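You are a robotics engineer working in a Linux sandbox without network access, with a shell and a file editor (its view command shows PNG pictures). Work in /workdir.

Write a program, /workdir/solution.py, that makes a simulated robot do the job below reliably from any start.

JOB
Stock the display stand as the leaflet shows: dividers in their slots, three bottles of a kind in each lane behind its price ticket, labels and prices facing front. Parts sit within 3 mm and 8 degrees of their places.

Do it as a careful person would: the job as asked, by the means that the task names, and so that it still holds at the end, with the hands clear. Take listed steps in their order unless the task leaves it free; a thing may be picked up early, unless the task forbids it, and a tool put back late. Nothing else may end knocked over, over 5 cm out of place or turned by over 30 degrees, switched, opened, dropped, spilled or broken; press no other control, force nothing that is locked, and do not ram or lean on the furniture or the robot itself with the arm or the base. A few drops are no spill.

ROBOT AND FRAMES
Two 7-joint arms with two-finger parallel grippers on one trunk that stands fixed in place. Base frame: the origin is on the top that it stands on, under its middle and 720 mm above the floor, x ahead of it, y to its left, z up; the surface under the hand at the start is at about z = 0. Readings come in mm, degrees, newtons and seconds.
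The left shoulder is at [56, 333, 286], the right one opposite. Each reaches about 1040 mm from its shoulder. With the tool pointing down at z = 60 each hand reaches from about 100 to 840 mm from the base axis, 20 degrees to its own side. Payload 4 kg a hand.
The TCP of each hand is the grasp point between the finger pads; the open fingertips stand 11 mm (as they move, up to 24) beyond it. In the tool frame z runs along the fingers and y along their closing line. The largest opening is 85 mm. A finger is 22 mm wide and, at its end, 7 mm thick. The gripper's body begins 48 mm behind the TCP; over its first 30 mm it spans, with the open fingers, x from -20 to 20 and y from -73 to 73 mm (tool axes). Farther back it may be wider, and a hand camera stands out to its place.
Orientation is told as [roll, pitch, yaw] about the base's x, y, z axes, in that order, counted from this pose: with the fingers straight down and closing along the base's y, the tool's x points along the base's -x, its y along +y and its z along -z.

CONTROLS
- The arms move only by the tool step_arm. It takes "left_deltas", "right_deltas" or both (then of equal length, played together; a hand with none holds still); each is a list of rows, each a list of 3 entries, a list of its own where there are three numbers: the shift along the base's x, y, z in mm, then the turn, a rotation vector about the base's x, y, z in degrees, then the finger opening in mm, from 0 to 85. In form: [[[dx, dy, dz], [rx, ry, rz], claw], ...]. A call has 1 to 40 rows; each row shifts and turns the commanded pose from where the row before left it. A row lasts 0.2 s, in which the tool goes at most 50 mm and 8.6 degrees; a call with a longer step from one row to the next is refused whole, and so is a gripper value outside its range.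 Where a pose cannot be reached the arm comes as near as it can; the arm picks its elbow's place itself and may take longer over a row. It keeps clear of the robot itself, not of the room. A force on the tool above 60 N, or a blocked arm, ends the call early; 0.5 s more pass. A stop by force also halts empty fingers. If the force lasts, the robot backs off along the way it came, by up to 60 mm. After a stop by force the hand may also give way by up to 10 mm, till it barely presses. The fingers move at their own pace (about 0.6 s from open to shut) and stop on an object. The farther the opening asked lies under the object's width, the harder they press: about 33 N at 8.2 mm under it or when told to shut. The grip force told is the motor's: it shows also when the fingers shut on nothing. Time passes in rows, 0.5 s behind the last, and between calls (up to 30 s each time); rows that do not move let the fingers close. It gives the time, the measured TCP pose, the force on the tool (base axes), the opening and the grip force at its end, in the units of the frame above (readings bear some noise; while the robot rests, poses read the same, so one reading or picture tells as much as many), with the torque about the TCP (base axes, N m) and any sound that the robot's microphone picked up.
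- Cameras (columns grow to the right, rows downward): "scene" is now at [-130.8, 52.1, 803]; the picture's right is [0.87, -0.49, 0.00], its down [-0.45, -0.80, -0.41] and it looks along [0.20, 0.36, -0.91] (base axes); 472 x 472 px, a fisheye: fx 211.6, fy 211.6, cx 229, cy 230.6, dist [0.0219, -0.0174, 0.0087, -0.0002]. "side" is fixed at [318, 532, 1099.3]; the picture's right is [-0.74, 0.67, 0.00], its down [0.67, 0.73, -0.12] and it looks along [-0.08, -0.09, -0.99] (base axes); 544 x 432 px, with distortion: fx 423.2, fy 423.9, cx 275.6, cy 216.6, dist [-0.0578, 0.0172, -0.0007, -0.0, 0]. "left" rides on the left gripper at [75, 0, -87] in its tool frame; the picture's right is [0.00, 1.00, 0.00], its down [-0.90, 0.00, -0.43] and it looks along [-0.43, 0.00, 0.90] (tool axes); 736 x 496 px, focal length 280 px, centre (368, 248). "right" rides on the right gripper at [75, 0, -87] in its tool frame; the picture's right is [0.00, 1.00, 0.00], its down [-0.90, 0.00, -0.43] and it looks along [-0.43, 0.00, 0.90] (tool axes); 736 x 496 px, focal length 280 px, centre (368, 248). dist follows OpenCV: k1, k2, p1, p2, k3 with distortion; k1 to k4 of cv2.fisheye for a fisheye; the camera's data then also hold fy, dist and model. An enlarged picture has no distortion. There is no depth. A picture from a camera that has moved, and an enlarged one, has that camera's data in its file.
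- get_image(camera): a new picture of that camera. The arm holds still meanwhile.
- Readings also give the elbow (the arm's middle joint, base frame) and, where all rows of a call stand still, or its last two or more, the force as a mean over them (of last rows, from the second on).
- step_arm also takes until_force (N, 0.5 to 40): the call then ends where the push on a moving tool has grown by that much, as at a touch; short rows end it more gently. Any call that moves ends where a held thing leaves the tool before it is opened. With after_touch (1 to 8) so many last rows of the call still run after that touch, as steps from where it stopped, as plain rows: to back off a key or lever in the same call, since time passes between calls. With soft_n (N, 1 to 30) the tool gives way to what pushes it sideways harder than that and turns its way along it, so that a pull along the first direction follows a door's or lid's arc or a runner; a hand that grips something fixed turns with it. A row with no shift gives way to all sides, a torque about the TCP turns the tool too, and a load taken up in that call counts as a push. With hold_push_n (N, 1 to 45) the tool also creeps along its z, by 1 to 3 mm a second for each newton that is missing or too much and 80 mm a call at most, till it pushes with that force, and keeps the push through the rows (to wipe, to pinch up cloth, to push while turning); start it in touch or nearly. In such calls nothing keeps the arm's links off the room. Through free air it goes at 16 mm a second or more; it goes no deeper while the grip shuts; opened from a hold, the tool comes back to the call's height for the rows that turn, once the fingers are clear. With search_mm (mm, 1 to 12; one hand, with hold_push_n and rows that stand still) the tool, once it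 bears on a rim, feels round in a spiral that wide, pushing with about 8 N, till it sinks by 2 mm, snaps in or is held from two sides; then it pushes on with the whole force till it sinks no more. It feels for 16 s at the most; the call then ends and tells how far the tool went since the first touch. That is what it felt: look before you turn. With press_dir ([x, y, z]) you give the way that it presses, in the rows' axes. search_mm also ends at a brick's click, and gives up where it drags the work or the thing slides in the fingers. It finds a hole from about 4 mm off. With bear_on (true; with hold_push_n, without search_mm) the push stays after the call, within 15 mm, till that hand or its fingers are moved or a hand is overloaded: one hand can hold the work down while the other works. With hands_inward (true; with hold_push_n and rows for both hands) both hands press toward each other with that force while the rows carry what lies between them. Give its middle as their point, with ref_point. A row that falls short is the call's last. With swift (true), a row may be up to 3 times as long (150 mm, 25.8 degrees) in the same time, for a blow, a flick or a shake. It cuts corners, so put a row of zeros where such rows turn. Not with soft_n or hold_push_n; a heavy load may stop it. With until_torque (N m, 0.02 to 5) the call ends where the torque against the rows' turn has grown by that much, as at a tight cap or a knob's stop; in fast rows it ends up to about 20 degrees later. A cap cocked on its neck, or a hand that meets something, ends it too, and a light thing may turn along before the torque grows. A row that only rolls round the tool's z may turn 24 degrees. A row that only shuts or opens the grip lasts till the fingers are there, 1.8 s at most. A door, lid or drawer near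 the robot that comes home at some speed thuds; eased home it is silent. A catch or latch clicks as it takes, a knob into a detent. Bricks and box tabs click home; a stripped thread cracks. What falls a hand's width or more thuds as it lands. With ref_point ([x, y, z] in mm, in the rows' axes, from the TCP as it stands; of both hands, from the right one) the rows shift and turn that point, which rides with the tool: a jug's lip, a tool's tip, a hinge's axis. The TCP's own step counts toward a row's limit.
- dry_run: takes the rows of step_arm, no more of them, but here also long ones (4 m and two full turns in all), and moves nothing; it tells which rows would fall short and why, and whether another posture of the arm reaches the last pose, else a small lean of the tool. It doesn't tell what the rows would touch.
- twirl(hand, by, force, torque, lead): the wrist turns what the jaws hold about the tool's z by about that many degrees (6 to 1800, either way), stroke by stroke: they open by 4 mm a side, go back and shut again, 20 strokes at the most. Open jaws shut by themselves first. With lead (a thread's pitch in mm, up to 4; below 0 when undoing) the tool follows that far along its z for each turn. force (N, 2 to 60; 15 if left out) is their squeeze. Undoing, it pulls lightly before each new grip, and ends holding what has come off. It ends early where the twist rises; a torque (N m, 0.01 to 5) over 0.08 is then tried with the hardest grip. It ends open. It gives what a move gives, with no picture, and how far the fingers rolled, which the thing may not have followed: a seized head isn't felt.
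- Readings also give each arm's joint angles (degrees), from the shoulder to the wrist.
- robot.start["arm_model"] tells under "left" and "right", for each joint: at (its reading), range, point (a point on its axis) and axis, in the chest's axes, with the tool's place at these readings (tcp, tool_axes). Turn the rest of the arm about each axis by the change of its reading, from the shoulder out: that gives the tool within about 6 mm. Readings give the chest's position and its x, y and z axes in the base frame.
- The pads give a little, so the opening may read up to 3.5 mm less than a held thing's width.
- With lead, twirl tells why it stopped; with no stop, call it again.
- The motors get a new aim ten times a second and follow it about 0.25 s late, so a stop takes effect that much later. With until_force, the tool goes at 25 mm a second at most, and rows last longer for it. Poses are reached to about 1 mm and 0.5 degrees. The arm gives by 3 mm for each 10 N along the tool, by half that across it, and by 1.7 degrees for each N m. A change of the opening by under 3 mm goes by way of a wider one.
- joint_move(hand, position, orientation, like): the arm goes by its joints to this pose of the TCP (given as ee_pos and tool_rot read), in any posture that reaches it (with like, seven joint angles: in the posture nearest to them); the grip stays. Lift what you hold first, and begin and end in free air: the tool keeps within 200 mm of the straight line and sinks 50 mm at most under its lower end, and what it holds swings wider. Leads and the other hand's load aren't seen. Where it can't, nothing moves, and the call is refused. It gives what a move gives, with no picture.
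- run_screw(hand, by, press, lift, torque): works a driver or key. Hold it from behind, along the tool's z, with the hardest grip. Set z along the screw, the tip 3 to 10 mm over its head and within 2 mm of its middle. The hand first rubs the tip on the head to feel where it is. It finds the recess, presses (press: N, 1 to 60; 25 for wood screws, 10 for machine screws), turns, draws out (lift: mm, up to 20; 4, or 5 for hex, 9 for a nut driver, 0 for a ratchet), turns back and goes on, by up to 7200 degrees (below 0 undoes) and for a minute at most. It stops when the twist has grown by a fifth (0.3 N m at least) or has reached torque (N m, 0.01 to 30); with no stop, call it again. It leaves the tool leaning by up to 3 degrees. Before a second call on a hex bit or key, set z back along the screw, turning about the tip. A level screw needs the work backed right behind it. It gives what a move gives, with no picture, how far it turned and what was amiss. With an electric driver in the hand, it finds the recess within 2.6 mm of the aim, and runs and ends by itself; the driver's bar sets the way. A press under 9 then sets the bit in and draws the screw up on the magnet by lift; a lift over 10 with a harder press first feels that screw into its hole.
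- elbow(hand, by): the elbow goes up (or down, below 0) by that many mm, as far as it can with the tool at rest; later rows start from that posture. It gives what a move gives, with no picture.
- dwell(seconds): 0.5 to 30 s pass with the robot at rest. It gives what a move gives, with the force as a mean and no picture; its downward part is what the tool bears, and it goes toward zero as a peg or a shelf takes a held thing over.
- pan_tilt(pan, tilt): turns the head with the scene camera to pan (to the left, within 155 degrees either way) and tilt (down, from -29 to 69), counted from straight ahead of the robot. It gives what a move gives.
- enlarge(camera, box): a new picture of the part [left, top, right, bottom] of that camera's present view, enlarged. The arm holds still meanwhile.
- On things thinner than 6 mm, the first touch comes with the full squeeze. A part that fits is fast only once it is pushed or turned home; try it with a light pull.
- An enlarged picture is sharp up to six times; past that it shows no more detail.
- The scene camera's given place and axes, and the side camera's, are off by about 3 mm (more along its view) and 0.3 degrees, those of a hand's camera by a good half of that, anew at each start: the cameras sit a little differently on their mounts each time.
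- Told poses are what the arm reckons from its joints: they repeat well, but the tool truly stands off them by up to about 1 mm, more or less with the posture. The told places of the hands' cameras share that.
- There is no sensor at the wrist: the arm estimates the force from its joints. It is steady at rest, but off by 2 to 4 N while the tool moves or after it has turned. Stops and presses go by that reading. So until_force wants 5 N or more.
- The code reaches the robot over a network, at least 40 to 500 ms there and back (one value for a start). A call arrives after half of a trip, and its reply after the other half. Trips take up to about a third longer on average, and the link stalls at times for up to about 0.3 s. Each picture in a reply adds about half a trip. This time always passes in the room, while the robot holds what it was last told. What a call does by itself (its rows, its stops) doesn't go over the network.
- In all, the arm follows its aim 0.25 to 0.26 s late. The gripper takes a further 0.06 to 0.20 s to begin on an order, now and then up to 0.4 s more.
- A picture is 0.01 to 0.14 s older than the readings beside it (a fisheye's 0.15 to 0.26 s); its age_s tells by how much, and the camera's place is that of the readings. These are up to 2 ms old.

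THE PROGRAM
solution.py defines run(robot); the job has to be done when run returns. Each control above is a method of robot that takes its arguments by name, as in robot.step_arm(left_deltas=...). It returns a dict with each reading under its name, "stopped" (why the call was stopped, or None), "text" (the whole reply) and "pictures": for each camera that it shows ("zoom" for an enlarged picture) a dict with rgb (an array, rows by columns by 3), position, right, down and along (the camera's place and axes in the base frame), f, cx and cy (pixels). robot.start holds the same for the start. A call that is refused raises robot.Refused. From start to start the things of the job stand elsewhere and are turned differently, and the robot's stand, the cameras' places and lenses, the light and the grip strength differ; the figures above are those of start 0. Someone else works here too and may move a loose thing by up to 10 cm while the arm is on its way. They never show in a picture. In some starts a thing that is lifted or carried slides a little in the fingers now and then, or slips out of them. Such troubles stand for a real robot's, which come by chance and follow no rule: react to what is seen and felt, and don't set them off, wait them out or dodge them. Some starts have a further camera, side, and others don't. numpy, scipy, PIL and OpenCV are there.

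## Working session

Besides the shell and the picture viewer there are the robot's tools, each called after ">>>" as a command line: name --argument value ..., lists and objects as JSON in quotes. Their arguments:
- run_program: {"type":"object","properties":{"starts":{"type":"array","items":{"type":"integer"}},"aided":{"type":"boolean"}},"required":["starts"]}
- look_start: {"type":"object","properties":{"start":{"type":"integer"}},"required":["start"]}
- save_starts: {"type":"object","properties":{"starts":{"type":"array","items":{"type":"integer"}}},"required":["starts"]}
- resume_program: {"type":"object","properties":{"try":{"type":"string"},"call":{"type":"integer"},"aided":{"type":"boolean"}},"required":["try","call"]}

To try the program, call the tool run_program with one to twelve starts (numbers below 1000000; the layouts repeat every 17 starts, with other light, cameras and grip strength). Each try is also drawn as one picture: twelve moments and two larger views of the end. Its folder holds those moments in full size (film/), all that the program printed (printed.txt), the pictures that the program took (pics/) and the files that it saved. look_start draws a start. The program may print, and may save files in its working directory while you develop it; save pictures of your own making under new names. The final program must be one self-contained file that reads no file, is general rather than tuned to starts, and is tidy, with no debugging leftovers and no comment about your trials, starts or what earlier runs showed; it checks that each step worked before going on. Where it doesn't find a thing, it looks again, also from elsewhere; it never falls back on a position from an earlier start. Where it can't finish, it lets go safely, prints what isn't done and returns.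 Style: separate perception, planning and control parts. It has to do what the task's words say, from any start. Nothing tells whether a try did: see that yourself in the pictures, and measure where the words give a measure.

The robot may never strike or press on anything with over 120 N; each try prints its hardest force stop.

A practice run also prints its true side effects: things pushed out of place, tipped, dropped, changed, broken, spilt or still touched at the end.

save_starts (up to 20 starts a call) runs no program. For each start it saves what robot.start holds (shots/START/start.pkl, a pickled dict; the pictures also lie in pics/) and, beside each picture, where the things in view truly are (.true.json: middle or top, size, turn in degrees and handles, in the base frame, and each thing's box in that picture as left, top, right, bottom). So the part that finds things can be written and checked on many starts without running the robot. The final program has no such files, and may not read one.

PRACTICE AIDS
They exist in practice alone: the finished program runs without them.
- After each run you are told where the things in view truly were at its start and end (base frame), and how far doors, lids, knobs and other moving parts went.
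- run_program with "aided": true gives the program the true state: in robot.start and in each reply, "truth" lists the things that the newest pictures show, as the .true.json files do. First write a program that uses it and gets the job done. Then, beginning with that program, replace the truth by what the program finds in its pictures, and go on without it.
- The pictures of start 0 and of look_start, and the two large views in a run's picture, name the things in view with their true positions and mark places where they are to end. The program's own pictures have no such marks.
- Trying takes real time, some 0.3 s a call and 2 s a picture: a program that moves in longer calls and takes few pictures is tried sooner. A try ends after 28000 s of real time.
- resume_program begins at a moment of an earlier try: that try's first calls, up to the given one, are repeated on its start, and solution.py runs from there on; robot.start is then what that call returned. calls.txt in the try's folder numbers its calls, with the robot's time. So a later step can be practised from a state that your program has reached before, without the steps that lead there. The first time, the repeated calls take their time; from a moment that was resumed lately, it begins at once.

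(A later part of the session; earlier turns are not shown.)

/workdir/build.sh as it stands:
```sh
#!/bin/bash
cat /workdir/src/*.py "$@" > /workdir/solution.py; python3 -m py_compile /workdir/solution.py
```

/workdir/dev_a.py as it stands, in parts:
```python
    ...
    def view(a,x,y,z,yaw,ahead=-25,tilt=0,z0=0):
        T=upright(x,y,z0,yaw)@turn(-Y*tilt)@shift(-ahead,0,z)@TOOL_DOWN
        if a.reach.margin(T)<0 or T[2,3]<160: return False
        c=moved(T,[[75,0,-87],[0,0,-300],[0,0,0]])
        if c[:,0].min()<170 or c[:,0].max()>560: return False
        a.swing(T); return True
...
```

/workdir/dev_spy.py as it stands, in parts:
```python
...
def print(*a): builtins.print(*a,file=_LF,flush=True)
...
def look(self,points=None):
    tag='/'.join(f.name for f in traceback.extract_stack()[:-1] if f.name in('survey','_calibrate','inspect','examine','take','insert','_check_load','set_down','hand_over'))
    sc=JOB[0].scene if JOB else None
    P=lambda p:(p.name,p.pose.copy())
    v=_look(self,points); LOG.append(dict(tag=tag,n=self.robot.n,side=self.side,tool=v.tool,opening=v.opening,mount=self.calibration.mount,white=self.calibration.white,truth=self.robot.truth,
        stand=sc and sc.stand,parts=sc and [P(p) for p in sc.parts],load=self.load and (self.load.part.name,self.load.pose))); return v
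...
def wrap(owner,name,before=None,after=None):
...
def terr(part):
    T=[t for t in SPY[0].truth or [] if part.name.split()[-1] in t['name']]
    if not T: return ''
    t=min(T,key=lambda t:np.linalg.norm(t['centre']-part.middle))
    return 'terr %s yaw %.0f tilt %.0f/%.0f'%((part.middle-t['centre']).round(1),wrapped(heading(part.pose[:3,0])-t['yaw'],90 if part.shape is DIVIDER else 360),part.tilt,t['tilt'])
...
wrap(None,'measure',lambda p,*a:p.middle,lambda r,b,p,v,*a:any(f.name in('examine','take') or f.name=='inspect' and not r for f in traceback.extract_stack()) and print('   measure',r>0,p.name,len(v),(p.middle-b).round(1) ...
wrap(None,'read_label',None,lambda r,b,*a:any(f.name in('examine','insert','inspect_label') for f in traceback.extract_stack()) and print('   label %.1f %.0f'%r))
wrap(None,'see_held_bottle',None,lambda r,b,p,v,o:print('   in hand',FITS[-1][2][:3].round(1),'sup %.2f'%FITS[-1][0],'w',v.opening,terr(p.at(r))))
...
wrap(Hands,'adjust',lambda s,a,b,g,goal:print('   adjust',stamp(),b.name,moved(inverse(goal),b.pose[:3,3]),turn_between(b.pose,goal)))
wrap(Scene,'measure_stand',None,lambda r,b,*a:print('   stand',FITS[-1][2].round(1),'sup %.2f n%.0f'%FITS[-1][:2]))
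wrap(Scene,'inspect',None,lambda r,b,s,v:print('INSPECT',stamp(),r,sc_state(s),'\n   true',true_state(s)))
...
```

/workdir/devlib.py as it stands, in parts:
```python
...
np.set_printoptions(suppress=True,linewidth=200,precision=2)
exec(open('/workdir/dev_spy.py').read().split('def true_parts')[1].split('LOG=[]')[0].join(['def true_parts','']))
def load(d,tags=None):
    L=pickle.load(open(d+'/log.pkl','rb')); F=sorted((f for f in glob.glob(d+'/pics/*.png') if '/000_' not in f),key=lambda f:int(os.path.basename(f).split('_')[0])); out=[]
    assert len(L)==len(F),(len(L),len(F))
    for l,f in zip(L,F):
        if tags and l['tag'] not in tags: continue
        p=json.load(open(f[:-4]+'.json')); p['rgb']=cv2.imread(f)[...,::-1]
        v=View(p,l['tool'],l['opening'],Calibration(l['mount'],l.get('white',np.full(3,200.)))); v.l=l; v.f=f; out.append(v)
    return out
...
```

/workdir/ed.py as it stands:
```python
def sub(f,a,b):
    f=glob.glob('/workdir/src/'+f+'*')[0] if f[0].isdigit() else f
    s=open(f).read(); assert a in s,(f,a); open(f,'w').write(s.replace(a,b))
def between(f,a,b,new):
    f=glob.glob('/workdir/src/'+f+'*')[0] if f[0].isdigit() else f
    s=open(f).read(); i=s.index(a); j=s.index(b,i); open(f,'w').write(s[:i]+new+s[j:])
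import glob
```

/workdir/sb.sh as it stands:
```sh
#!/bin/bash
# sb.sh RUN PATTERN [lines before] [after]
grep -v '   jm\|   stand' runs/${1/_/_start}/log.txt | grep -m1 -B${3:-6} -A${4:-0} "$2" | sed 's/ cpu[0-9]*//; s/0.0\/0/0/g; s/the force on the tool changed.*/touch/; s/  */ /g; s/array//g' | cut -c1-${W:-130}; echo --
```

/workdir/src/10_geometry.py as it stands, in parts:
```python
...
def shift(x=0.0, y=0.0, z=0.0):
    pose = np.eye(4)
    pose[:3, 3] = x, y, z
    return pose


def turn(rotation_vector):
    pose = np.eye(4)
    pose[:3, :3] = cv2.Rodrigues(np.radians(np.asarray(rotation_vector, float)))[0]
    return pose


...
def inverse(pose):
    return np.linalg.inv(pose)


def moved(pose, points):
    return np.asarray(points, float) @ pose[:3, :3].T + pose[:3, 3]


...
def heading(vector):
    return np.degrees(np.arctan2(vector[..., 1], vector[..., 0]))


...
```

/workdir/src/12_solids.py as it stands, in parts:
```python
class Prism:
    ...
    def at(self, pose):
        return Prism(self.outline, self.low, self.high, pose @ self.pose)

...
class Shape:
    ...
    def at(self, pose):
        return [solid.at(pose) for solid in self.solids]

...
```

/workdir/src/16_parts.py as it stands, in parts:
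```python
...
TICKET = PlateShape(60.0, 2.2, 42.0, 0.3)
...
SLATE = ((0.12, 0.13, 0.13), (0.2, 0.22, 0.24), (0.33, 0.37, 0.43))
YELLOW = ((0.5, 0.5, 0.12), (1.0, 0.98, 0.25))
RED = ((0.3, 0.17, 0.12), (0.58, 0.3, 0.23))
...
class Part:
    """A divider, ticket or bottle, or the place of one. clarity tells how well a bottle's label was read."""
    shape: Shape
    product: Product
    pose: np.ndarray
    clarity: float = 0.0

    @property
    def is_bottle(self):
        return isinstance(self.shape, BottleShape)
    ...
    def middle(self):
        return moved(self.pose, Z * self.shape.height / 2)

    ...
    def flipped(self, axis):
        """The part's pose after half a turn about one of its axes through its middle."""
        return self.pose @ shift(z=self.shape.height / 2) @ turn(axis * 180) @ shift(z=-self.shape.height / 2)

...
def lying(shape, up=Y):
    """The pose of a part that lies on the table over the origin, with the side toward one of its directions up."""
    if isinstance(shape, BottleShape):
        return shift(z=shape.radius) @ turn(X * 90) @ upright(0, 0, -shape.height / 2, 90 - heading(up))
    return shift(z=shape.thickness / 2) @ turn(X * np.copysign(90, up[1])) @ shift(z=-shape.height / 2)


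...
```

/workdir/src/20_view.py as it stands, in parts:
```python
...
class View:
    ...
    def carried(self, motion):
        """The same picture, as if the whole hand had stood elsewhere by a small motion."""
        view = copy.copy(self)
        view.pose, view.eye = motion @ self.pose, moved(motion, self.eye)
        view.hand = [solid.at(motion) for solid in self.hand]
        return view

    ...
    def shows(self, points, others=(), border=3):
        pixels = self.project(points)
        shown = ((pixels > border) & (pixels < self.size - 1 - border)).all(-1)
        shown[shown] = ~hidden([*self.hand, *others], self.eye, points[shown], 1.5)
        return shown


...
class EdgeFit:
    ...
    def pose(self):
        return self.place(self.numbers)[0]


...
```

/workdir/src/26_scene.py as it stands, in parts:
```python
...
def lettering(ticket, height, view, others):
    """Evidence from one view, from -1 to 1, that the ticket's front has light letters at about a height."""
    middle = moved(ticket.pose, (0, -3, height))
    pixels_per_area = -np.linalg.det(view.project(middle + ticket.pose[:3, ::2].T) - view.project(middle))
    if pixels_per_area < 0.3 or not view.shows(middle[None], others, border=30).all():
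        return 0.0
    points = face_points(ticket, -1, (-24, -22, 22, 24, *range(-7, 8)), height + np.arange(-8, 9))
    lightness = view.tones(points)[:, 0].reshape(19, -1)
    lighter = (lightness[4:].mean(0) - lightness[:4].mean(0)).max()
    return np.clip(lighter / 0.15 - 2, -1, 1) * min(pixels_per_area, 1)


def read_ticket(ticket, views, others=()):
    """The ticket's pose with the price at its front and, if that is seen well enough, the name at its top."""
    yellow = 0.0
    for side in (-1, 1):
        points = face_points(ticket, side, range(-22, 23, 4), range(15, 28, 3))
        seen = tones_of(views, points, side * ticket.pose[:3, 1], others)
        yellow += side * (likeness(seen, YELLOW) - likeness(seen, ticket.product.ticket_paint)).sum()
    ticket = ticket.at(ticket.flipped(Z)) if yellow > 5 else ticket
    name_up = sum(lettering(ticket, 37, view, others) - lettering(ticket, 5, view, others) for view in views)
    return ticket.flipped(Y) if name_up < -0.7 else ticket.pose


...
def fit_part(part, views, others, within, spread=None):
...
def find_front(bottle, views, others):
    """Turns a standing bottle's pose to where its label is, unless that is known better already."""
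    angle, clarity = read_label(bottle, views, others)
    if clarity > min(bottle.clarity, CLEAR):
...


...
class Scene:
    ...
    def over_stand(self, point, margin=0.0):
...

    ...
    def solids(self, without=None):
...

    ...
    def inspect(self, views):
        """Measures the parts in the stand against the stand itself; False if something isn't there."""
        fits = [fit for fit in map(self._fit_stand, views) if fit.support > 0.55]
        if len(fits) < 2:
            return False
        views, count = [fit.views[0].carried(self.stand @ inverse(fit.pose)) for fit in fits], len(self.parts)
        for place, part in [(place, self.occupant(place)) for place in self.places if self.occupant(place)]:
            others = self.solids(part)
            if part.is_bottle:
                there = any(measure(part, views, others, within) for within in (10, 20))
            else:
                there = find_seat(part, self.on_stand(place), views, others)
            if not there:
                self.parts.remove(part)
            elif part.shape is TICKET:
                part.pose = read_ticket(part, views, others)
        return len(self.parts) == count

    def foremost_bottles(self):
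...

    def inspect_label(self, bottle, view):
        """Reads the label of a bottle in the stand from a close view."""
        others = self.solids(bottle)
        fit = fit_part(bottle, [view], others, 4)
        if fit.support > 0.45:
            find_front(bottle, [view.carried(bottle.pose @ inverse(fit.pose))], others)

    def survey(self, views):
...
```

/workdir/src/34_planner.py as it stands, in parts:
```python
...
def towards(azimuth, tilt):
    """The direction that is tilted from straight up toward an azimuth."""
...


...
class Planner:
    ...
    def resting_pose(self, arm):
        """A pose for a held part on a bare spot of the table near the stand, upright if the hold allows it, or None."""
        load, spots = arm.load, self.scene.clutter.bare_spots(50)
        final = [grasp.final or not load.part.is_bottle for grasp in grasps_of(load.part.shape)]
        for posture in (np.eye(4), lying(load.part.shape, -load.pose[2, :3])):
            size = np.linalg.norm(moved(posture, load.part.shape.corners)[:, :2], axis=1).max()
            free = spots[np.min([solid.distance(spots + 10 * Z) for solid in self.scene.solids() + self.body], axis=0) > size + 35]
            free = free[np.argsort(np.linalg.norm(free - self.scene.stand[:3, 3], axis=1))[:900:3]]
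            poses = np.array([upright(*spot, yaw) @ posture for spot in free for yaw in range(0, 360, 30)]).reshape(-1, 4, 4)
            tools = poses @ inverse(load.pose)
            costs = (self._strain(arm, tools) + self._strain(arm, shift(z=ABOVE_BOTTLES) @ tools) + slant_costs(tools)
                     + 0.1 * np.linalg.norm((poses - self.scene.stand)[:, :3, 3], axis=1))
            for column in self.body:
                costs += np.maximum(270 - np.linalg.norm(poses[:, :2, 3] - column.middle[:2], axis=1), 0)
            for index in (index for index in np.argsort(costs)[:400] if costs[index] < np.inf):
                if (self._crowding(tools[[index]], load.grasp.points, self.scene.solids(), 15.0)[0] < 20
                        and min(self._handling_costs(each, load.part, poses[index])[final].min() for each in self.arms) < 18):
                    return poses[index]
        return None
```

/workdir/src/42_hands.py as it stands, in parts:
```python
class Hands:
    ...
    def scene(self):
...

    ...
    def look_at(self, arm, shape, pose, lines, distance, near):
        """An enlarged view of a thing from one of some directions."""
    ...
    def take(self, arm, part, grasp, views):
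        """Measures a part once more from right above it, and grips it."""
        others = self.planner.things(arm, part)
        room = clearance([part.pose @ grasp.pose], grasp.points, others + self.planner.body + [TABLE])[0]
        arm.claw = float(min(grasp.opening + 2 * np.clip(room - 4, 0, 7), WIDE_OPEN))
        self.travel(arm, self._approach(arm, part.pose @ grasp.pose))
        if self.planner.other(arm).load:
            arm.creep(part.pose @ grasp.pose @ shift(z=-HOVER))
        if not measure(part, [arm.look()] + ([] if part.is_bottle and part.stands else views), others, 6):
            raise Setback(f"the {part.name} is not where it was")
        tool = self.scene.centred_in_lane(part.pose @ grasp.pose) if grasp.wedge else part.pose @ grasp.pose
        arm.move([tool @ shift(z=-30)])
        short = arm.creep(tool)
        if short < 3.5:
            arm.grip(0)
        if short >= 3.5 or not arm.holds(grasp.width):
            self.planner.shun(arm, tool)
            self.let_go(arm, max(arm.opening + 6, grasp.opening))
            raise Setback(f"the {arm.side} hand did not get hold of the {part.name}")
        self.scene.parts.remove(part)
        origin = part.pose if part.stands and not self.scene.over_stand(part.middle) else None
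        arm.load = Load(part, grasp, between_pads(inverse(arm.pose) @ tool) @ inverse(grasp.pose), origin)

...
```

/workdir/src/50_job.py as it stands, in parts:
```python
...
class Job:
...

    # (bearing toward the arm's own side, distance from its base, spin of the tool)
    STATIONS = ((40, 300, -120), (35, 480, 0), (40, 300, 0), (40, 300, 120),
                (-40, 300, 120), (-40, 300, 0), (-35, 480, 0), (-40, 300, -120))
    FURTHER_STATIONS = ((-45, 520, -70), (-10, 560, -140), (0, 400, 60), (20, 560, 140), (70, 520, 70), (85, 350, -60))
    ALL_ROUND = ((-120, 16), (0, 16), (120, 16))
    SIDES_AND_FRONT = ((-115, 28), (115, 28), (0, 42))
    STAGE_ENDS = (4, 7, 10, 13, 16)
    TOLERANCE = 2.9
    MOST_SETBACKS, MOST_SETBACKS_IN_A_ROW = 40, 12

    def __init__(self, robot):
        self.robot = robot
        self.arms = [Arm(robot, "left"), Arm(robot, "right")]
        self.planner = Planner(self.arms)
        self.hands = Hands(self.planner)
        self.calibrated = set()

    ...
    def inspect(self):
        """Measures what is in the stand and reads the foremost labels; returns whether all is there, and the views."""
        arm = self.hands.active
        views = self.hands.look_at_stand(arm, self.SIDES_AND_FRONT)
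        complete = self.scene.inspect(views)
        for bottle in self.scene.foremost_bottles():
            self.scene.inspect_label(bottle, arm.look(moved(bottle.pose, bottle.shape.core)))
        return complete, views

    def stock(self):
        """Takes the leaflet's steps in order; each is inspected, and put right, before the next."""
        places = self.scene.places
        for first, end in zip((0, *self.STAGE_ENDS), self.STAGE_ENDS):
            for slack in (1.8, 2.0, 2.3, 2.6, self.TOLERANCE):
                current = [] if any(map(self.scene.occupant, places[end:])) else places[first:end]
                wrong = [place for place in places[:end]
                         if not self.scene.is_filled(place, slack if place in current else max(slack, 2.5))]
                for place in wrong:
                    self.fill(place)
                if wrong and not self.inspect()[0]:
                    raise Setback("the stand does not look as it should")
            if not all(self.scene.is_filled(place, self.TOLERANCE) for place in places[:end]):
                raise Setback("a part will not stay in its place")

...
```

```bash
cd /workdir && sed -n '/^def lying/,$p' src/16_parts.py; cat src/32_grasps.py; sed -n '1,/def viewpoints/p' src/34_planner.py
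```

```text
def lying(shape, up=Y):
    """The pose of a part that lies on the table over the origin, with the side toward one of its directions up."""
    if isinstance(shape, BottleShape):
        return shift(z=shape.radius) @ turn(X * 90) @ upright(0, 0, -shape.height / 2, 90 - heading(up))
    return shift(z=shape.thickness / 2) @ turn(X * np.copysign(90, up[1])) @ shift(z=-shape.height / 2)


def leaflet_places(products):
    """The parts' places in the stand's frame, in the leaflet's order, for the lanes' products."""
    lanes = list(zip(LANES, products))
    return ([Part(DIVIDER, None, upright(x, STAND_MIDDLE, STAND_FLOOR, 90)) for x in SLOTS]
            + [Part(TICKET, product, shift(x, CHANNEL, STAND_FLOOR)) for x, product in lanes]
            + [Part(product.bottle, product, shift(x, STAND_MIDDLE + row * product.pitch, STAND_FLOOR))
               for row in (1, 0, -1) for x, product in lanes])


CAMERA_AND_WRIST = [block((55, 100), (-22, 22), (-125, -75)), block((35, 80), (-48, 48), (-180, -110)),
                    block((-54, -30), (-17, 17), (-123, -83)), cylinder(45, -350, -92, 8)]


def hand_solids(opening):
    return gripper_solids(opening) + CAMERA_AND_WRIST


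@functools.lru_cache(None)
def hand_points(opening):
    """Points all over the gripper, its camera and the wrist, in the tool frame."""
    return np.vstack([solid.edge_points(10)[0] for solid in gripper_solids(opening)]
                     + [solid.edge_points(25)[0] for solid in CAMERA_AND_WRIST]
                     + [solid.corners for solid in hand_solids(opening)])


def clearance(poses, points, solids, enough=20.0):
    """For each pose of the tool, the room that its points keep from the solids."""
    points = moved_by_each(np.asarray(poses), points)
    room, low, high = np.full(points.shape[:2], enough), points.min((0, 1)) - enough, points.max((0, 1)) + enough
    for solid in solids:
        first, last = solid.corners.min(0), solid.corners.max(0)
        if (first < high).all() and (last > low).all():
            near = ((points > first - enough) & (points < last + enough)).all(-1)
            room[near] = np.minimum(room[near], solid.distance(points[near]))
    return room.min(1)


def roomiest(poses, points, solids, enough=20.0):
    """The index of the first of some tool poses that has enough room, or else of the one with the most."""
    return clearance(poses, points, solids, enough).argmax()


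@dataclass(eq=False)
class Grasp:
    """The tool's pose in a part's frame, the part's width there, and the opening to come and go with.

    With a final grasp the part can be set into the stand. Over the length "wedge" the fingertips
    may brush what stands beside the part.
    """
    pose: np.ndarray
    width: float
    opening: float
    cost: float
    final: bool = False
    wedge: float = 0.0

    @property
    def fingers(self):
        return self.width, self.opening, self.wedge

    @property
    def points(self):
        return closing_points(*self.fingers)


@functools.lru_cache(None)
def closing_points(width, opening, wedge):
    """The open hand and the shut fingers, whose very tips may touch what a part lies on."""
    shut = hand_points(width)
    return np.vstack([hand_points(opening), shut[shut[:, 2] > -20] - 3 * Z]) - wedge * Z


def pinch(point, yaw, lean, depth, width):
    """The tool leaning about its closing line, its pads on a point and reaching depth below it."""
    beyond = (depth - 11 * abs(np.sin(np.radians(lean)))) / np.cos(np.radians(lean))
    return upright(*point, yaw) @ turn(Y * lean) @ TOOL_DOWN @ shift(z=beyond - fingertip(width))


def cap_grasps(bottle):
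    width = round(2 * bottle.cap_radius)
    return [Grasp(pinch(Z * (bottle.height - 9), yaw, lean, 10 + abs(lean) / 15, width), width, width + 8, abs(lean), True)
            for yaw in range(0, 360, 15) for lean in range(-60, 61, 15)]


def side_grasps(bottle):
    """A lying bottle held across its body or cap: fully, by the fingertips, or, in a lane, by its upper side."""
    rings = [(bottle.radius, height) for height in (20, 40, bottle.label[1] - 6)] + [(bottle.cap_radius, bottle.height - 9)]
    grasps = []
    for (radius, height), yaw, half in itertools.product(rings, range(0, 360, 15), (0, 180)):
        width, chord = round(2 * radius), round(2 * np.sqrt(radius**2 - 12**2))
        ways = [(lean, depth, width, width + spare, cost + abs(lean), 0)
                for depth, spare, cost in ((8, 8, 110), (1, 4, 170)) for lean in (-20, 0, 20)]
        for lean, depth, width, opening, cost, wedge in ways + [(0, -12, chord - 2, min(chord + 4, 47.5), 250, 9)]:
            pose = upright(0, 0, height, yaw) @ turn(Y * (90 + lean)) @ pinch(0 * Z, half, 0, depth, width)
            grasps.append(Grasp(pose, width, opening, cost + abs(height - 50) / 5, wedge=wedge))
    return grasps


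def face_grasps(plate):
    """A plate pinched between its faces: over its top edge, or else over one of the others."""
    offsets, depth, most = ((0, -12, 12, -30, 30, -55, 55), 13, 40) if plate is DIVIDER else ((0,), 9, 60)
    grasps = []
    for x, yaw, lean in itertools.product(offsets, (0, 180), range(-most, most + 1, 10)):
        pose = pinch((x, 0, plate.height - depth), yaw, lean, depth + abs(lean) / 15, plate.thickness)
        corner = moved(inverse(pose), (np.sign(pose[0, 0]) * plate.length / 2, 0, plate.height)) - CAMERA
        end_in_sight = -0.55 < corner[0] / corner[2] < 0.2
        grasps.append(Grasp(pose, plate.thickness, 14, abs(lean) + abs(x) / 2 + 30 * (not end_in_sight), True))
    for roll, yaw, lean in itertools.product((-90, 90, 180), (0, 180), (-30, 0, 30)):
        edge = (plate.height if roll == 180 else plate.length) / 2
        pose = shift(z=plate.height / 2) @ turn(Y * roll) @ pinch(Z * (edge - 8), yaw, lean, 8, plate.thickness)
        grasps.append(Grasp(pose, plate.thickness, 14, 20 + abs(lean) / 2 + edge / 3, False))
    return grasps


def edge_grasps(plate):
    """A plate held between two opposite edges: as it lies flat, or a ticket as it stands."""
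    ways = ([(x, 0, plate.height) for x in (0, -25, 25, -60, 60)] if plate is DIVIDER
            else [(0, 0, plate.height), (0, 90, plate.length)])
    grasps = [Grasp(shift(z=plate.height / 2) @ turn(X * side) @ pinch(X * x, yaw + half, lean, plate.thickness / 2 + 1.3, width),
                    width, width + 18, 30 + 2 * abs(lean) + abs(x) / 2, False)
              for x, yaw, width in ways for side in (-90, 90) for half in (0, 180) for lean in (-20, 0, 20)]
    if plate is TICKET:
        grasps += [Grasp(pinch(Z * (plate.height - 12), yaw, lean, 12, plate.length), plate.length, plate.length + 12,
                         10 + abs(lean) / 3, False) for yaw in (-90, 90) for lean in range(-60, 61, 15)]
    return grasps


@functools.lru_cache(None)
def grasps_of(shape):
    kinds = (cap_grasps, side_grasps) if isinstance(shape, BottleShape) else (face_grasps, edge_grasps)
    return [grasp for kind in kinds for grasp in kind(shape)]


@functools.lru_cache(None)
def handover_costs(plate):
    """What it costs to pass a plate from each grasp (rows) to each grasp of the other hand (columns)."""
    grasps = grasps_of(plate)
    takers = np.array([grasp.pose for grasp in grasps if grasp.width == plate.thickness])
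    costs = np.full((len(grasps), len(grasps)), np.inf)
    for row, giver in zip(costs, grasps):
        angles = angle_between(giver.pose[:3, 2], takers[:, :3, 2])
        apart = np.flatnonzero((angles > 55) & (angles < 125))
        if len(apart):
            solids = hand_solids(giver.width) + gripper_solids(giver.opening)
            room = clearance(inverse(giver.pose) @ takers[apart], hand_points(24), solids)
            row[apart] = np.where(room > 3, 150 + 4 * (20 - room) + abs(angles[apart] - 95), np.inf)
    return costs + [grasp.cost for grasp in grasps]


class Load:
    """A part in a hand: its pose in the tool frame, as gripped and as last seen, and where it could be put back."""

    def __init__(self, part, grasp, pose, origin=None):
        self.part, self.grasp, self.origin = part, grasp, origin
        self.gripped = self.pose = pose

    @property
    def points(self):
        return np.vstack([hand_points(self.grasp.width), moved(self.pose, self.part.shape.skin)])


ABOVE_BOTTLES = 138.0
HOVER = 45.0


def towards(azimuth, tilt):
    """The direction that is tilted from straight up toward an azimuth."""
    return (turn(Z * azimuth) @ turn(Y * tilt))[:3, 2]


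def slant_costs(tools):
    """The cost of tool poses for slanting so much that the wrist comes low."""
    slant = angle_between(tools[:, :3, 2], -Z)
    return np.where(slant < 68, 2 * np.maximum(slant - 50, 0), np.inf)


class Planner:
    """Chooses arms, grasps, views and routes, and learns to shun poses that have failed."""

    def __init__(self, arms):
        self.arms, self.scene, self.failures = arms, None, []
        self.body = [MAST] + [cylinder(50, 0, 700).at(shift(*arm.reach.shoulder[:2])) for arm in arms]
        self.random = np.random.default_rng(0)

    def other(self, arm):
        return self.arms[arm is self.arms[0]]

    def things(self, arm, without=None):
        """What may be in an arm's way or sight: the known things, and the other hand if that offers a part."""
        other = self.other(arm)
        offering = [solid.at(other.pose) for solid in hand_solids(other.opening)] if other.load else []
        return offering + (self.scene.solids(without) if self.scene else [])

    def shun(self, arm, tool):
        self.failures.append((arm, tool))

    def _strain(self, arm, tools):
        """The cost of tool poses for joints near their ends and for earlier failures; endless out of reach."""
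        margin = arm.reach.margin(tools)
        costs = np.where(margin > -4, np.maximum(20 - margin, 0) + 8 * np.maximum(3 - margin, 0), np.inf)
        for failed in (tool for who, tool in self.failures if who is arm):
            costs += 100 * np.maximum(1 - np.linalg.norm((tools - failed)[:, :3] * [1.6, 1.6, 1.6, 0.02], axis=(1, 2)), 0)
        return costs

    def _crowding(self, tools, points, solids, wanted):
        """The cost of tool poses for having less room than wanted; endless where the hand would touch."""
        clutter = self.scene.clutter
        room = clearance(tools, points, solids + self.body + [TABLE] + ([clutter.wall] if clutter else []), wanted)
        unknown = clutter.room(moved_by_each(tools, points[::5])).min(1) if clutter else 20
        return np.where(room > 1.2, 25 * (1 - room / wanted) + 2 * np.clip(20 - unknown, 0, 40), np.inf)

    def route(self, arm, goal, load, start=None):
        """Three legs, up, across and down: as low as clears everything, and round the robot's body."""
        start, last_joint = (arm.pose, arm.last_joint) if start is None else (start, None)
        points = load.points if load else hand_points(WIDE_OPEN)
        things = self.things(arm, load.part if load else None) + [TABLE]
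        lowest = max(min(start[2, 3], goal[2, 3]), 0 if load else ABOVE_BOTTLES + fingertip(0))
        options = []
        for height in np.arange(lowest, max(lowest + 150, 340), 12):
            path = arm.reach.swing(raised(start, height), raised(goal, height), last_joint)
            bow = np.sin(np.linspace(0, np.pi, len(path))) ** 0.7
            for _ in range(6):
                room = clearance(path, points[::3], self.body, 45.0)
                if room.min() > min(room[0], room[-1]) - 0.5:
                    break
                path[1:-1, 0, 3] += 25 * bow[1:-1]
            options.append((clearance(path, points, things, 14.0).min(), path))
            if options[-1][0] >= 14:
                break
        path = max(options, key=lambda option: option[0])[1]
        return list(path[:1]), list(path[1:]), [goal]

    def sight_lines(self, arm, part):
        """The slanting directions from which a part is seen best."""
        lines = np.array([towards(azimuth, 38) for azimuth in range(0, 360, 20)])
        points, things = moved(part.pose, part.shape.core), self.things(arm, part)
        worth = np.array([1 - hidden(things, part.middle + 270 * line, points).mean() for line in lines])
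        if not part.is_bottle:
            worth *= np.minimum(abs(lines @ part.pose[:3, 1]), 0.45)
        return lines[worth >= 0.8 * worth.max()]

    def viewpoints(self, arm, points, lines, distance, near):
```

```bash
cd /workdir && python3 - <<'E'
exec(open('ed.py').read())
sub('16','YELLOW = ((0.5, 0.5, 0.12), (1.0, 0.98, 0.25))','YELLOW = ((0.5, 0.5, 0.12), (1.0, 0.98, 0.25), (0.55, 0.5, 0.03), (0.95, 0.9, 0.04))')
sub('16','clarity tells how well a bottle\'s label was read.','clarity tells how well its label or print was read.')
sub('16','def leaflet_places','''def on_edge(plate, roll):
    """The pose of a plate that stands on the table over the origin, rolled in its plane by right angles."""
    return shift(z=(plate.length if roll % 180 else plate.height) / 2) @ turn(Y * roll) @ shift(z=-plate.height / 2)


def leaflet_places''')
sub('26','''    if pixels_per_area < 0.3 or not view.shows(middle[None], others, border=30).all():''',
'''    if pixels_per_area < 0.3 or not view.shows(middle + np.outer((-24, 0, 24), ticket.pose[:3, 0]), others, 12).all():''')
sub('26','''    """The ticket's pose with the price at its front and, if that is seen well enough, the name at its top."""''',
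'''    """Turns a ticket's pose to have the price at its front and the name at its top; its clarity sums the evidence."""''')
sub('26','''    ticket = ticket.at(ticket.flipped(Z)) if yellow > 5 else ticket
    name_up = sum(lettering(ticket, 37, view, others) - lettering(ticket, 5, view, others) for view in views)
    return ticket.flipped(Y) if name_up < -0.7 else ticket.pose
''','''    if yellow > 5 + 5 * np.clip(ticket.clarity, 0, 2):
        ticket.pose = ticket.flipped(Z)
    ticket.clarity += sum(lettering(ticket, 37, view, others) - lettering(ticket, 5, view, others) for view in views)
    if ticket.clarity < -0.7:
        ticket.pose, ticket.clarity = ticket.flipped(Y), 0.0
''')
sub('26','                part.pose = read_ticket(part, views, others)\n        return len','                read_ticket(part, views, others)\n        return len')
sub('26','''            part.pose = read_ticket(part, views, others)
        if part.is_bottle and part.tilt < 20:''','''            read_ticket(part, views, others)
            part.clarity += 3 * part.stands
        if part.is_bottle and part.tilt < 20:''')
sub('26','''    def inspect_label(self, bottle, view):
        """Reads the label of a bottle in the stand from a close view."""
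        others = self.solids(bottle)
        fit = fit_part(bottle, [view], others, 4)
        if fit.support > 0.45:
            find_front(bottle, [view.carried(bottle.pose @ inverse(fit.pose))], others)
''','''    def unread_tickets(self):
        """The tickets in the stand that may be upside down, since their names have not been seen."""
        return [part for part in map(self.occupant, self.places) if part and part.shape is TICKET and part.clarity < 0.7]

    def inspect_print(self, part, view):
        """Reads a bottle's label or a ticket in the stand from a close view."""
        others = self.solids(part)
        fit = fit_part(part, [view], others, 4)
        if fit.support > 0.45:
            read = find_front if part.is_bottle else read_ticket
            read(part, [view.carried(part.pose @ inverse(fit.pose))], others)
''')
sub('50','''            self.scene.inspect_label(bottle, arm.look(moved(bottle.pose, bottle.shape.core)))
''','''            self.scene.inspect_print(bottle, arm.look(moved(bottle.pose, bottle.shape.core)))
        for ticket in self.scene.unread_tickets():
            lines = [towards(heading(-ticket.pose[:3, 1]) + azimuth, 40) for azimuth in range(-50, 51, 25)]
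            self.scene.inspect_print(ticket, self.hands.look_at(arm, TICKET, ticket.pose, lines, 260, arm.pose))
''')
sub('34','''        for posture in (np.eye(4), lying(load.part.shape, -load.pose[2, :3])):
''','''        postures = [np.eye(4), lying(load.part.shape, -load.pose[2, :3])]
        for posture in postures + ([] if load.part.is_bottle else [on_edge(load.part.shape, roll) for roll in (180, 90, -90)]):
''')
sub('42','''        origin = part.pose if part.stands and not self.scene.over_stand(part.middle) else None
''','''        origin = part.pose if part.stands and part.pose[2, 3] < 20 and not self.scene.over_stand(part.middle) else None
''')
E
sed -i "s/'inspect_label'/'inspect_print'/" dev_spy.py
cat >> dev_spy.py <<'E'
E
python3 - <<'E'
s=open('/workdir/dev_spy.py').read()
s=s.replace("wrap(Scene,'measure_stand'","wrap(None,'read_ticket',lambda t,*a:t.pose,lambda r,b,t,v,o:(t.clarity<2 or t.pose is not b) and print('   ticket',t.name,len(v),'clarity %.1f'%t.clarity,'turned' if t.pose is not b else '',terr(t)))\nwrap(Scene,'measure_stand'",1)
open('/workdir/dev_spy.py','w').write(s)
E
cat t16.py; grep -n read_ticket t*.py | cut -c1-120
```

```text
exec(open('devlib.py').read())
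_c=Scene._credibility; R={}
def c(s,p,v): R[id(p)]=r=_c(s,p,v); KEEP.append(p); return r
KEEP=[];Scene._credibility=c
_f=fit_pose; N=[]
def fit_pose(*a): r=_f(*a); N.append(r.support); return r
_fa=Scene._fallen
def fa(s,k,v): print('  fallen search',k.name); return _fa(s,k,v)
Scene._fallen=fa
for d in sys.argv[1:]:
    t0=time.time(); N.clear()
    V,cal=first_survey(d); S,P=all_truth(V) if V[0].l['truth'] else (None,[])
    st=find_stand(V)
    if st is None: print(d,'NO STAND'); continue
    sup=[round(np.median(N[i+4:i+8]),2) for i in range(0,len(N),8)]
    pr=read_lanes(V,st); cal(st)
    sc=Scene(st,pr); sc.survey(V)
    E=sorted(round(min([p.miss(q)[0] for q in P if q.shape is p.shape],default=0),1) for p in sc.parts)
    print(d[5:].replace('start',''),*sup,pr==PRODUCTS,sorted({p.name for p in sc.places if sc.missing(p)}),'%.0fs'%(time.time()-t0),'worst',*E[-3:],'cred',*['%.2f %s'%x for x in sorted((R[id(p)],p.name) for p in sc.parts)[:2]],[p.name for p in sc.parts if p.tilt>1],'wall %.0f'%sc.clutter.wall.corners[:,0].min(),'spots',len(sc.clutter.bare_spots(50)),flush=True)
t55.py:3:_r=read_ticket; O=[]
t55.py:4:def read_ticket(t,V,o=()):
```

```bash
cd /workdir && sed -e "s/'spots',len(sc.clutter.bare_spots(50))/'tk',*['%.1f\/%.0f'%(p.clarity,min([p.miss(q) for q in P if q.shape is TICKET])[1]) for p in sc.parts if p.shape is TICKET]/" t16.py > t73.py && (timeout 560 python3 t73.py runs/027_* > /tmp/a.txt & timeout 560 python3 t73.py runs/026_* > /tmp/b.txt; wait; cat /tmp/a.txt /tmp/b.txt)
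```

```text
027_206 0.91 0.73 True [] 39s worst 1.2 1.6 184.0 cred 0.44 lutein ticket 0.44 iron ticket [] wall 710 tk 3.0/0 3.0/0 3.0/1
027_207 0.88 0.69 True [] 39s worst 1.6 1.8 85.0 cred 0.33 fish oil ticket 0.41 divider [] wall 725 tk 3.0/0 3.0/0 3.0/1
027_210 0.92 0.76 True [] 39s worst 3.2 3.5 170.4 cred 0.37 lutein ticket 0.38 fish oil ticket [] wall 800 tk 3.0/0 3.0/0 3.0/2
027_211 0.86 0.64 True [] 39s worst 2.1 2.8 161.8 cred 0.35 lutein ticket 0.36 iron bottle [] wall 725 tk 3.0/1 3.0/1 3.0/1
027_212 0.91 0.76 True [] 41s worst 2.0 2.1 143.7 cred 0.24 iron bottle 0.35 iron bottle [] wall 800 tk 3.0/0 3.0/0 3.0/1
027_214 0.85 0.68 True [] 40s worst 1.5 1.5 1.5 cred 0.32 lutein ticket 0.40 iron ticket [] wall 755 tk 3.0/1 3.0/1 3.0/0
027_217 0.89 0.69 True [] 36s worst 3.1 3.2 140.3 cred 0.32 fish oil ticket 0.33 divider [] wall 725 tk 3.0/0 3.0/0 3.0/3
027_237 0.9 0.82 True [] 37s worst 2.0 2.1 109.0 cred 0.42 lutein ticket 0.44 divider [] wall 800 tk 3.0/0 3.0/1 3.0/0
026_208 0.9 0.69 True [] 40s worst 1.8 2.2 190.8 cred 0.36 iron ticket 0.42 fish oil ticket [] wall 725 tk 3.0/1 3.0/1 3.0/1
026_218 0.91 0.79 True [] 41s worst 3.8 3.9 211.7 cred 0.39 iron ticket 0.39 divider [] wall 725 tk 3.0/0 3.0/0 3.0/0
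026_222 0.91 0.64 True [] 39s worst 2.3 2.4 117.8 cred 0.39 divider 0.40 divider [] wall 710 tk 3.0/2 3.0/0 3.0/0
  fallen search divider
  fallen search fish oil ticket
026_225 0.9 0.73 True [] 82s worst 6.5 11.8 190.1 cred 0.36 divider 0.38 iron ticket ['fish oil ticket', 'divider'] wall 710 tk 3.0/0 3.0/1 0.0/3
026_232 0.9 0.74 True [] 38s worst 1.2 1.4 156.2 cred 0.40 fish oil ticket 0.45 fish oil bottle [] wall 710 tk 3.0/0 3.0/1 3.0/1
026_236 0.9 0.75 True [] 36s worst 1.5 2.8 240.2 cred 0.36 fish oil ticket 0.44 iron ticket [] wall 710 tk 3.0/0 3.0/1 3.0/2
026_243 0.91 0.73 True [] 36s worst 1.6 1.6 151.6 cred 0.38 iron ticket 0.39 divider [] wall 725 tk 3.0/1 3.0/1 3.0/0
026_255 0.91 0.82 True [] 22s worst 1.5 2.0 164.1 cred 0.41 divider 0.46 divider [] wall 710 tk 3.0/0 3.0/0 3.0/1
```

```bash
cd /workdir && grep -A4 -m1 surveyed runs/026_start225/log.txt | cut -c1-200; grep -n "off centre\|adjust" runs/027_*/log.txt | awk '$4>1.4' | cut -c1-140; ./sb.sh 027_214 'does not go into' 28 2 | cut -c1-170
```

```text
surveyed [61 133s cpu50] [] 
      divider [ 416. -459.   19.] terr [  3.2  -0.9 -11.3] yaw 0 tilt 5/0
== [61 133s cpu50] divider 0
   jm 63 left [-89.7, 14.7, 0.4, 76.0, 0.0, 89.4, 21.8]
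   can_take True right divider [ 416. -459.   19.] g49 w4/14 lean0 direct twist 2.8
runs/027_start206/log.txt:179:   off centre 1.7 sup 0.74 [-1.55 -0.65 -0.09]
runs/027_start206/log.txt:226:   off centre 2.3 sup 0.64 [ 2.22 -0.17 -0.63]
runs/027_start207/log.txt:186:   off centre 2.9 sup 0.61 [-2.65 -1.14 -0.03]
runs/027_start210/log.txt:109:   off centre 1.8 sup 0.95 [ 1.58  0.9  -0.19]
runs/027_start210/log.txt:125:   off centre 1.7 sup 0.90 [-0.99 -1.31  0.39]
runs/027_start211/log.txt:124:   off centre 2.2 sup 0.68 [ 0.72 -2.04  0.03]
runs/027_start211/log.txt:226:   off centre 2.0 sup 0.46 [ 1.88 -0.59 -0.57]
runs/027_start212/log.txt:108:   off centre 1.6 sup 0.89 [-1.1   1.12 -0.19]
runs/027_start212/log.txt:122:   off centre 1.7 sup 0.74 [0.99 1.39 0.07]
runs/027_start212/log.txt:322:   off centre 1.5 sup 0.76 [ 0.66 -1.33  0.12]
runs/027_start212/log.txt:366:    self.hands.adjust(*choice[:3], self.scene.stand @ place.pose)
runs/027_start214/log.txt:233:   off centre 2.8 sup 0.67 [-0.95  2.65 -0.22]
runs/027_start217/log.txt:121:   off centre 2.2 sup 0.68 [2.15 0.34 0.11]
runs/027_start217/log.txt:122:   off centre 1.6 sup 0.60 [ 0.48 -1.53  0.06]
runs/027_start217/log.txt:202:   off centre 1.6 sup 0.53 [-0.78 -1.42 -0.09]
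runs/027_start217/log.txt:217:   off centre 1.7 sup 0.73 [ 1.46  0.28 -0.85]
runs/027_start217/log.txt:218:   off centre 1.8 sup 0.81 [ 1.29 -0.88 -0.91]
runs/027_start237/log.txt:320:    self.hands.adjust(*choice[:3], self.scene.stand @ place.pose)
 measure True divider 1 [ 0.6 -0.9 -0.1] sup 0.68 terr [ 0.2 -1.7 0.3] yaw 0 tilt 0/0
 measure True divider 2 [ 0.1 0.5 -0.7] sup 0.80 terr [ 0.4 -1.2 -0.4] yaw 0 tilt 0/0
 slide [0.8 0. ] [0.9 0. 0.1] sup 0.92 terr [ 1.2 -1. -0.7] yaw 0 tilt 0/0
 slide [0.4 0. ] [ 0.4 -0.1 0.1] sup 0.91 terr [ 0.9 -0.7 -0.7] yaw 0 tilt 0/0
 release [176 432s] [ 0.24 0.07 -0.56] [0.1, -0.3, -0.3]
== [180 438s] divider 2
 can_take True right divider [ 402. -422. 30.] g2 w4/14 lean20 direct twist 7.0
 measure True divider 1 [-0.1 -0.1 -0.1] sup 0.70 terr [ 0.1 -1.4 -0.4] yaw 0 tilt 0/0
 measure True divider 2 [-0. -0.2 -0.2] sup 0.74 terr [ 0.1 -1.6 -0.5] yaw 0 tilt 0/0
 slide [-2.4 -0.5] [0.9 0. 0.2] sup 0.74 terr [ 2.7 0. 13.2] yaw -0 tilt 0/0
 slide [-1.4 -0.5] [ 0.6 -0.1 0.1] sup 0.58 terr [ 2.1 -0.9 13. ] yaw -1 tilt 0/0
 ! 202 ["stopped in row 9 (right hand): touch
 ! 203 ["stopped in row 3 (right hand): touch
 slide [-2. -0.5] [ 0.8 -0. 0.2] sup 0.38 terr [ 2.6 0.1 13.5] yaw -0 tilt 0/0
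 ! 208 ["stopped in row 8 (right hand): touch
 ! 209 ["stopped in row 3 (right hand): touch
 slide [-0.8 -4. ] [0.5 0.1 0. ] sup 0.52 terr [ 1.3 -0.5 9.9] yaw 0 tilt 0/0
 ! 214 ["stopped in row 10 (right hand): touch
 ! 215 ["stopped in row 3 (right hand): touch
 slide [-0. -0.] [1.5 0.1 0.1] sup 0.40 terr [ 0.6 0.2 13.9] yaw 0 tilt 0/1
 ! 220 ["stopped in row 9 (right hand): touch
 ! 221 ["stopped in row 2 (right hand): touch
 slide [-1.2 0. ] [ 0.6 -0. 0.1] sup 0.52 terr [ 2.1 -0.4 13.7] yaw 0 tilt 0/0
 ! 226 ["stopped in row 8 (right hand): touch
 ! 227 ["stopped in row 3 (right hand): touch
 slide [-0. -0.] [1.4 0.1 0.1] sup 0.34 terr [ 0.6 0.1 13.7] yaw -1 tilt 0/0
 ! 232 ["stopped in row 8 (right hand): touch
 ! 233 ["stopped in row 3 (right hand): touch
Setback: the divider does not go into its place
 slide [-0. -0.] [1.6 0.2 0.1] sup 0.44 terr [ 0.7 -0.3 13.6] yaw 0 tilt 0/0
 ! 240 ["stopped in row 8 (right hand): touch
--
```

```bash
cd /workdir && cat mkresume.py; tail -12 runs/027_start237/calls.txt; tail -8 runs/027_start212/calls.txt
```

```text
# python3 mkresume.py 014_start14 call  -> dev_state.py: scene and calibration as known at the first picture after that call
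exec(open('devlib.py').read()); import base64
d='runs/'+sys.argv[1]; n=int(sys.argv[2]); L=lazy(d); l=next(l for l in L if l['n']>n); first=next(l for l in L if l['parts'])
st=dict(stand=l['stand'].tolist(),parts=[(a,b.tolist()) for a,b in l['parts']],first=[(a,b.tolist()) for a,b in first['parts'] if 'bottle' not in a],
  cal={s:[(x['mount'].tolist(),np.array(x['white']).tolist()) for x in L if x['side']==s][-1] for s in('left','right')})
open('dev_state.py','w').write('''

STATE=%r
_init=Job.__init__
def init(s,robot):
    _init(s,robot); K={p.name:p for p in leaflet_places(PRODUCTS)}; sc=s.planner.scene=Scene(np.array(STATE['stand']),PRODUCTS)
    sc.parts=[K[a].at(np.array(b)) for a,b in STATE['parts']]; sc.holders=[x for a,b in STATE['first'] for x in holder_of(K[a].at(np.array(b)))]
    for p in sc.parts: p.clarity=2
    for a in s.arms: a.calibration.mount,a.calibration.white=map(np.array,STATE['cal'][a.side]); s.calibrated.add(a)
    s.hands.active=min(s.arms,key=lambda a:abs(a.pose[1,3]))
Job.__init__=init
'''%st)
723 1224.5 s enlarge
724 1224.8 s dry_run
725 1232.8 s step_arm
726 1232.9 s enlarge
727 1234.4 s enlarge
728 1234.5 s enlarge
729 1234.7 s enlarge
730 1237.3 s step_arm
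731 1244.7 s joint_move
732 1251.5 s joint_move
733 1251.5 s dry_run
734 1251.6 s dry_run
910 1701.1 s enlarge
911 1701.5 s enlarge
912 1701.8 s enlarge
913 1705.0 s step_arm
914 1712.3 s joint_move
915 1723.6 s joint_move
916 1723.8 s dry_run
917 1724.0 s dry_run
```

```bash
cd /workdir && python3 - <<'E'
exec(open('ed.py').read())
sub('50','''    TOLERANCE = 2.9
''','''    # How many mm a bottle may be off: in each round of corrections to its own row, and while later rows are filled.
    SLACKS, LATER_SLACK = (1.8, 2.0, 2.3, 2.6, 2.9), 2.5
    TOLERANCE = SLACKS[-1]
''')
sub('50','for slack in (1.8, 2.0, 2.3, 2.6, self.TOLERANCE):','for slack in self.SLACKS:')
sub('50','max(slack, 2.5))]','max(slack, self.LATER_SLACK))]')
E
python3 mkresume.py 027_start237 726 && echo "Job.SLACKS=(1.0,1.8,2.0,2.3,2.9); Job.LATER_SLACK=1.0; Job.STAGE_ENDS=(16,)" >> dev_state.py && ./build.sh dev_spy.py dev_state.py
```

```text
(no output)
```

>>> resume_program --try "027_start237" --call 729 --aided true

```text
start 237: the program ran to its end; ended at 1428 s after 137 calls; force stops 0; side effects: none; picture: runs/028_start237/film.png
truly, at the start (base frame, mm): display stand middle [245.0, -101.0, 37.0], turned -92.0 degrees; lane divider middle [319.0, -262.0, 30.0], turned -88.0 degrees; lane divider middle [320.0, -298.0, 30.0], turned -88.0 degrees; lane divider middle [321.0, -334.0, 30.0], turned -88.0 degrees; lane divider middle [323.0, -370.0, 30.0], turned -88.0 degrees; price ticket middle [142.0, -460.0, 29.0], turned -97.0 degrees; price ticket middle [163.0, -285.0, 29.0], turned -97.0 degrees; price ticket middle [153.0, -373.0, 29.0], turned -97.0 degrees; sealed lutein bottle middle [158.0, 88.0, 51.0], turned -47.0 degrees; sealed iron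 bottle middle [187.0, 177.0, 57.0], turned -155.0 degrees; sealed fish oil bottle middle [47.0, 230.0, 47.0], turned -101.0 degrees; sealed fish oil bottle middle [295.0, 90.0, 47.0], turned -124.0 degrees; sealed lutein bottle middle [282.0, 176.0, 51.0], turned -19.0 degrees; sealed iron bottle middle [273.0, 264.0, 57.0], turned -80.0 degrees; sealed iron bottle middle [423.0, 23.0, 57.0], turned -57.0 degrees; sealed fish oil bottle middle [387.0, 109.0, 47.0], turned 174.0 degrees
truly, at the end (base frame, mm): display stand middle [245.0, -101.0, 37.0], turned -92.0 degrees; lane divider middle [252.0, 0.0, 36.0], turned 88.0 degrees; lane divider middle [249.0, -67.0, 36.0], turned 88.0 degrees; lane divider middle [248.0, -135.0, 36.0], turned -92.0 degrees; lane divider middle [246.0, -203.0, 36.0], turned -92.0 degrees; price ticket middle [151.0, -31.0, 35.0], turned -92.0 degrees; price ticket middle [150.0, -97.0, 35.0], turned -92.0 degrees; price ticket middle [147.0, -166.0, 35.0], turned -92.0 degrees; sealed lutein bottle middle [195.0, -100.0, 65.0], turned -89.0 degrees; sealed iron bottle middle [252.0, -33.0, 71.0], turned -92.0 degrees; sealed fish oil bottle middle [188.0, -168.0, 61.0], turned -92.0 degrees; sealed fish oil bottle middle [246.0, -168.0, 61.0], turned -93.0 degrees; sealed lutein bottle middle [249.0, -100.0, 65.0], turned -92.0 degrees; sealed iron bottle middle [198.0, -31.0, 71.0], turned -93.0 degrees; sealed iron bottle middle [305.0, -35.0, 71.0], turned -91.0 degrees; sealed fish oil bottle middle [304.0, -171.0, 61.0], turned -92.0 degrees
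```

```bash
cd /workdir && cut -c1-190 runs/028_start237/log.txt | grep -v " jm "
```

```text
survey [39 1310s cpu2]
INSPECT [48 1322s cpu4] True 0.0/0 0.0/0 0.0/0 0.0/0 0.0/0 0.0/0 0.0/0 1.1/1 1.6/1 0.7/0 0.8/1 1.2/1 1.1/1 0.9/0 0.8/0 2.1/0 
   true 0.8/0 0.7/0 0.7/0 1.1/0 1.4/0 1.1/0 0.5/0 1.5/1 - 1.3/0 1.1/0 1.0/1 2.2/1 0.8/1 1.1/3 2.4/0
   label -0.8 10
   label 2.4 13
   label -1.3 6
surveyed [51 1322s cpu5] []
== [51 1322s cpu5] iron bottle 7
   can_take True left iron bottle [305. -34.  70.] g58 w46/54 lean0 direct twist 36.8
   adjust [53 1322s cpu6] iron bottle [-0.61  1.   -0.06] [-0.17  0.02  0.87]
   measure True iron bottle 1 [ 0.2 -0.1  0.2] sup 0.89 terr [-1.1  1.3 -0.4] yaw -2 tilt 0/0
   release [60 1336s cpu6] [ 0.3  -0.5  -0.27] [0.3, 1.0, 0.4]
   off centre 0.4 sup 0.89 [ 0.19 -0.34 -0.  ]
== [65 1341s cpu6] lutein bottle 8
   can_take True left lutein bottle [ 299. -101.   64.] g76 w41/49 lean0 direct twist 45.8
   adjust [67 1341s cpu7] lutein bottle [-0.64 -1.47 -0.34] [ 0.02 -0.04 -1.17]
   measure True lutein bottle 1 [ 0.7 -0.5 -0. ] sup 0.91 terr [51.9  0.2 -0.9] yaw 0 tilt 0/0
   release [74 1350s cpu7] [ 0.35 -0.93 -0.34] [0.9, 0.9, 0.1]
   off centre 0.6 sup 0.88 [ 0.61 -0.07  0.03]
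== [79 1355s cpu7] lutein bottle 11
   can_take True left lutein bottle [ 247. -101.   64.] g184 w41/49 lean0 direct twist 35.7
   adjust [81 1355s cpu7] lutein bottle [ 0.54 -1.06 -0.29] [ 0.05 -0.02 -1.41]
   measure True lutein bottle 1 [ 0.8 -0.   0.1] sup 0.88 terr [-0.3  1.2 -0.7] yaw 1 tilt 0/0
   release [88 1368s cpu7] [ 1.13  0.63 -0.08] [1.2, 0.4, 1.5]
   off centre 0.4 sup 0.89 [ 0.29 -0.21  0.06]
== [93 1374s cpu7] fish oil bottle 12
   can_take True left fish oil bottle [ 247. -168.   61.] g58 w39/47 lean0 direct twist 9.2
   adjust [95 1374s cpu8] fish oil bottle [-0.57  0.84 -0.18] [ 0.08 -0.01  0.62]
   measure True fish oil bottle 1 [-0.1 -0.2  0.1] sup 0.68 terr [-1.5  0.1 -0. ] yaw 1 tilt 0/0
   release [103 1387s cpu8] [ 0.18 -1.03  0.43] [-1.3, 0.9, -0.1]
   off centre 1.4 sup 0.83 [ 1.35  0.38 -0.15]
== [108 1393s cpu8] fish oil bottle 15
   can_take True left fish oil bottle [ 191. -167.   61.] g40 w39/47 lean0 direct twist 42.2
   adjust [110 1393s cpu8] fish oil bottle [ 0.22  2.08 -0.08] [ 0.02 -0.02  1.29]
   measure True fish oil bottle 1 [-1.   0.   0.1] sup 0.80 terr [-0.8  0.3  0. ] yaw -0 tilt 0/0
   release [118 1402s cpu8] [ 0.54 -0.27  0.52] [0.1, 0.3, 0.3]
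   off centre 0.9 sup 0.80 [-0.42 -0.75 -0.1 ]
INSPECT [132 1415s cpu10] True 0.0/0 0.0/0 0.0/0 0.0/0 0.0/0 0.0/0 0.0/0 0.2/0 0.4/0 0.8/0 1.0/1 0.8/0 1.0/0 1.1/1 0.8/2 1.7/0 
   true 0.8/0 0.7/0 0.7/0 1.1/0 1.4/0 1.1/0 0.5/0 0.5/1 - 1.3/0 1.1/0 1.2/0 1.1/1 0.8/1 1.1/3 1.8/0
   label -0.6 11
   label 0.1 14
   label -0.4 6
The stand is stocked.
END [137 1428s cpu11]
```

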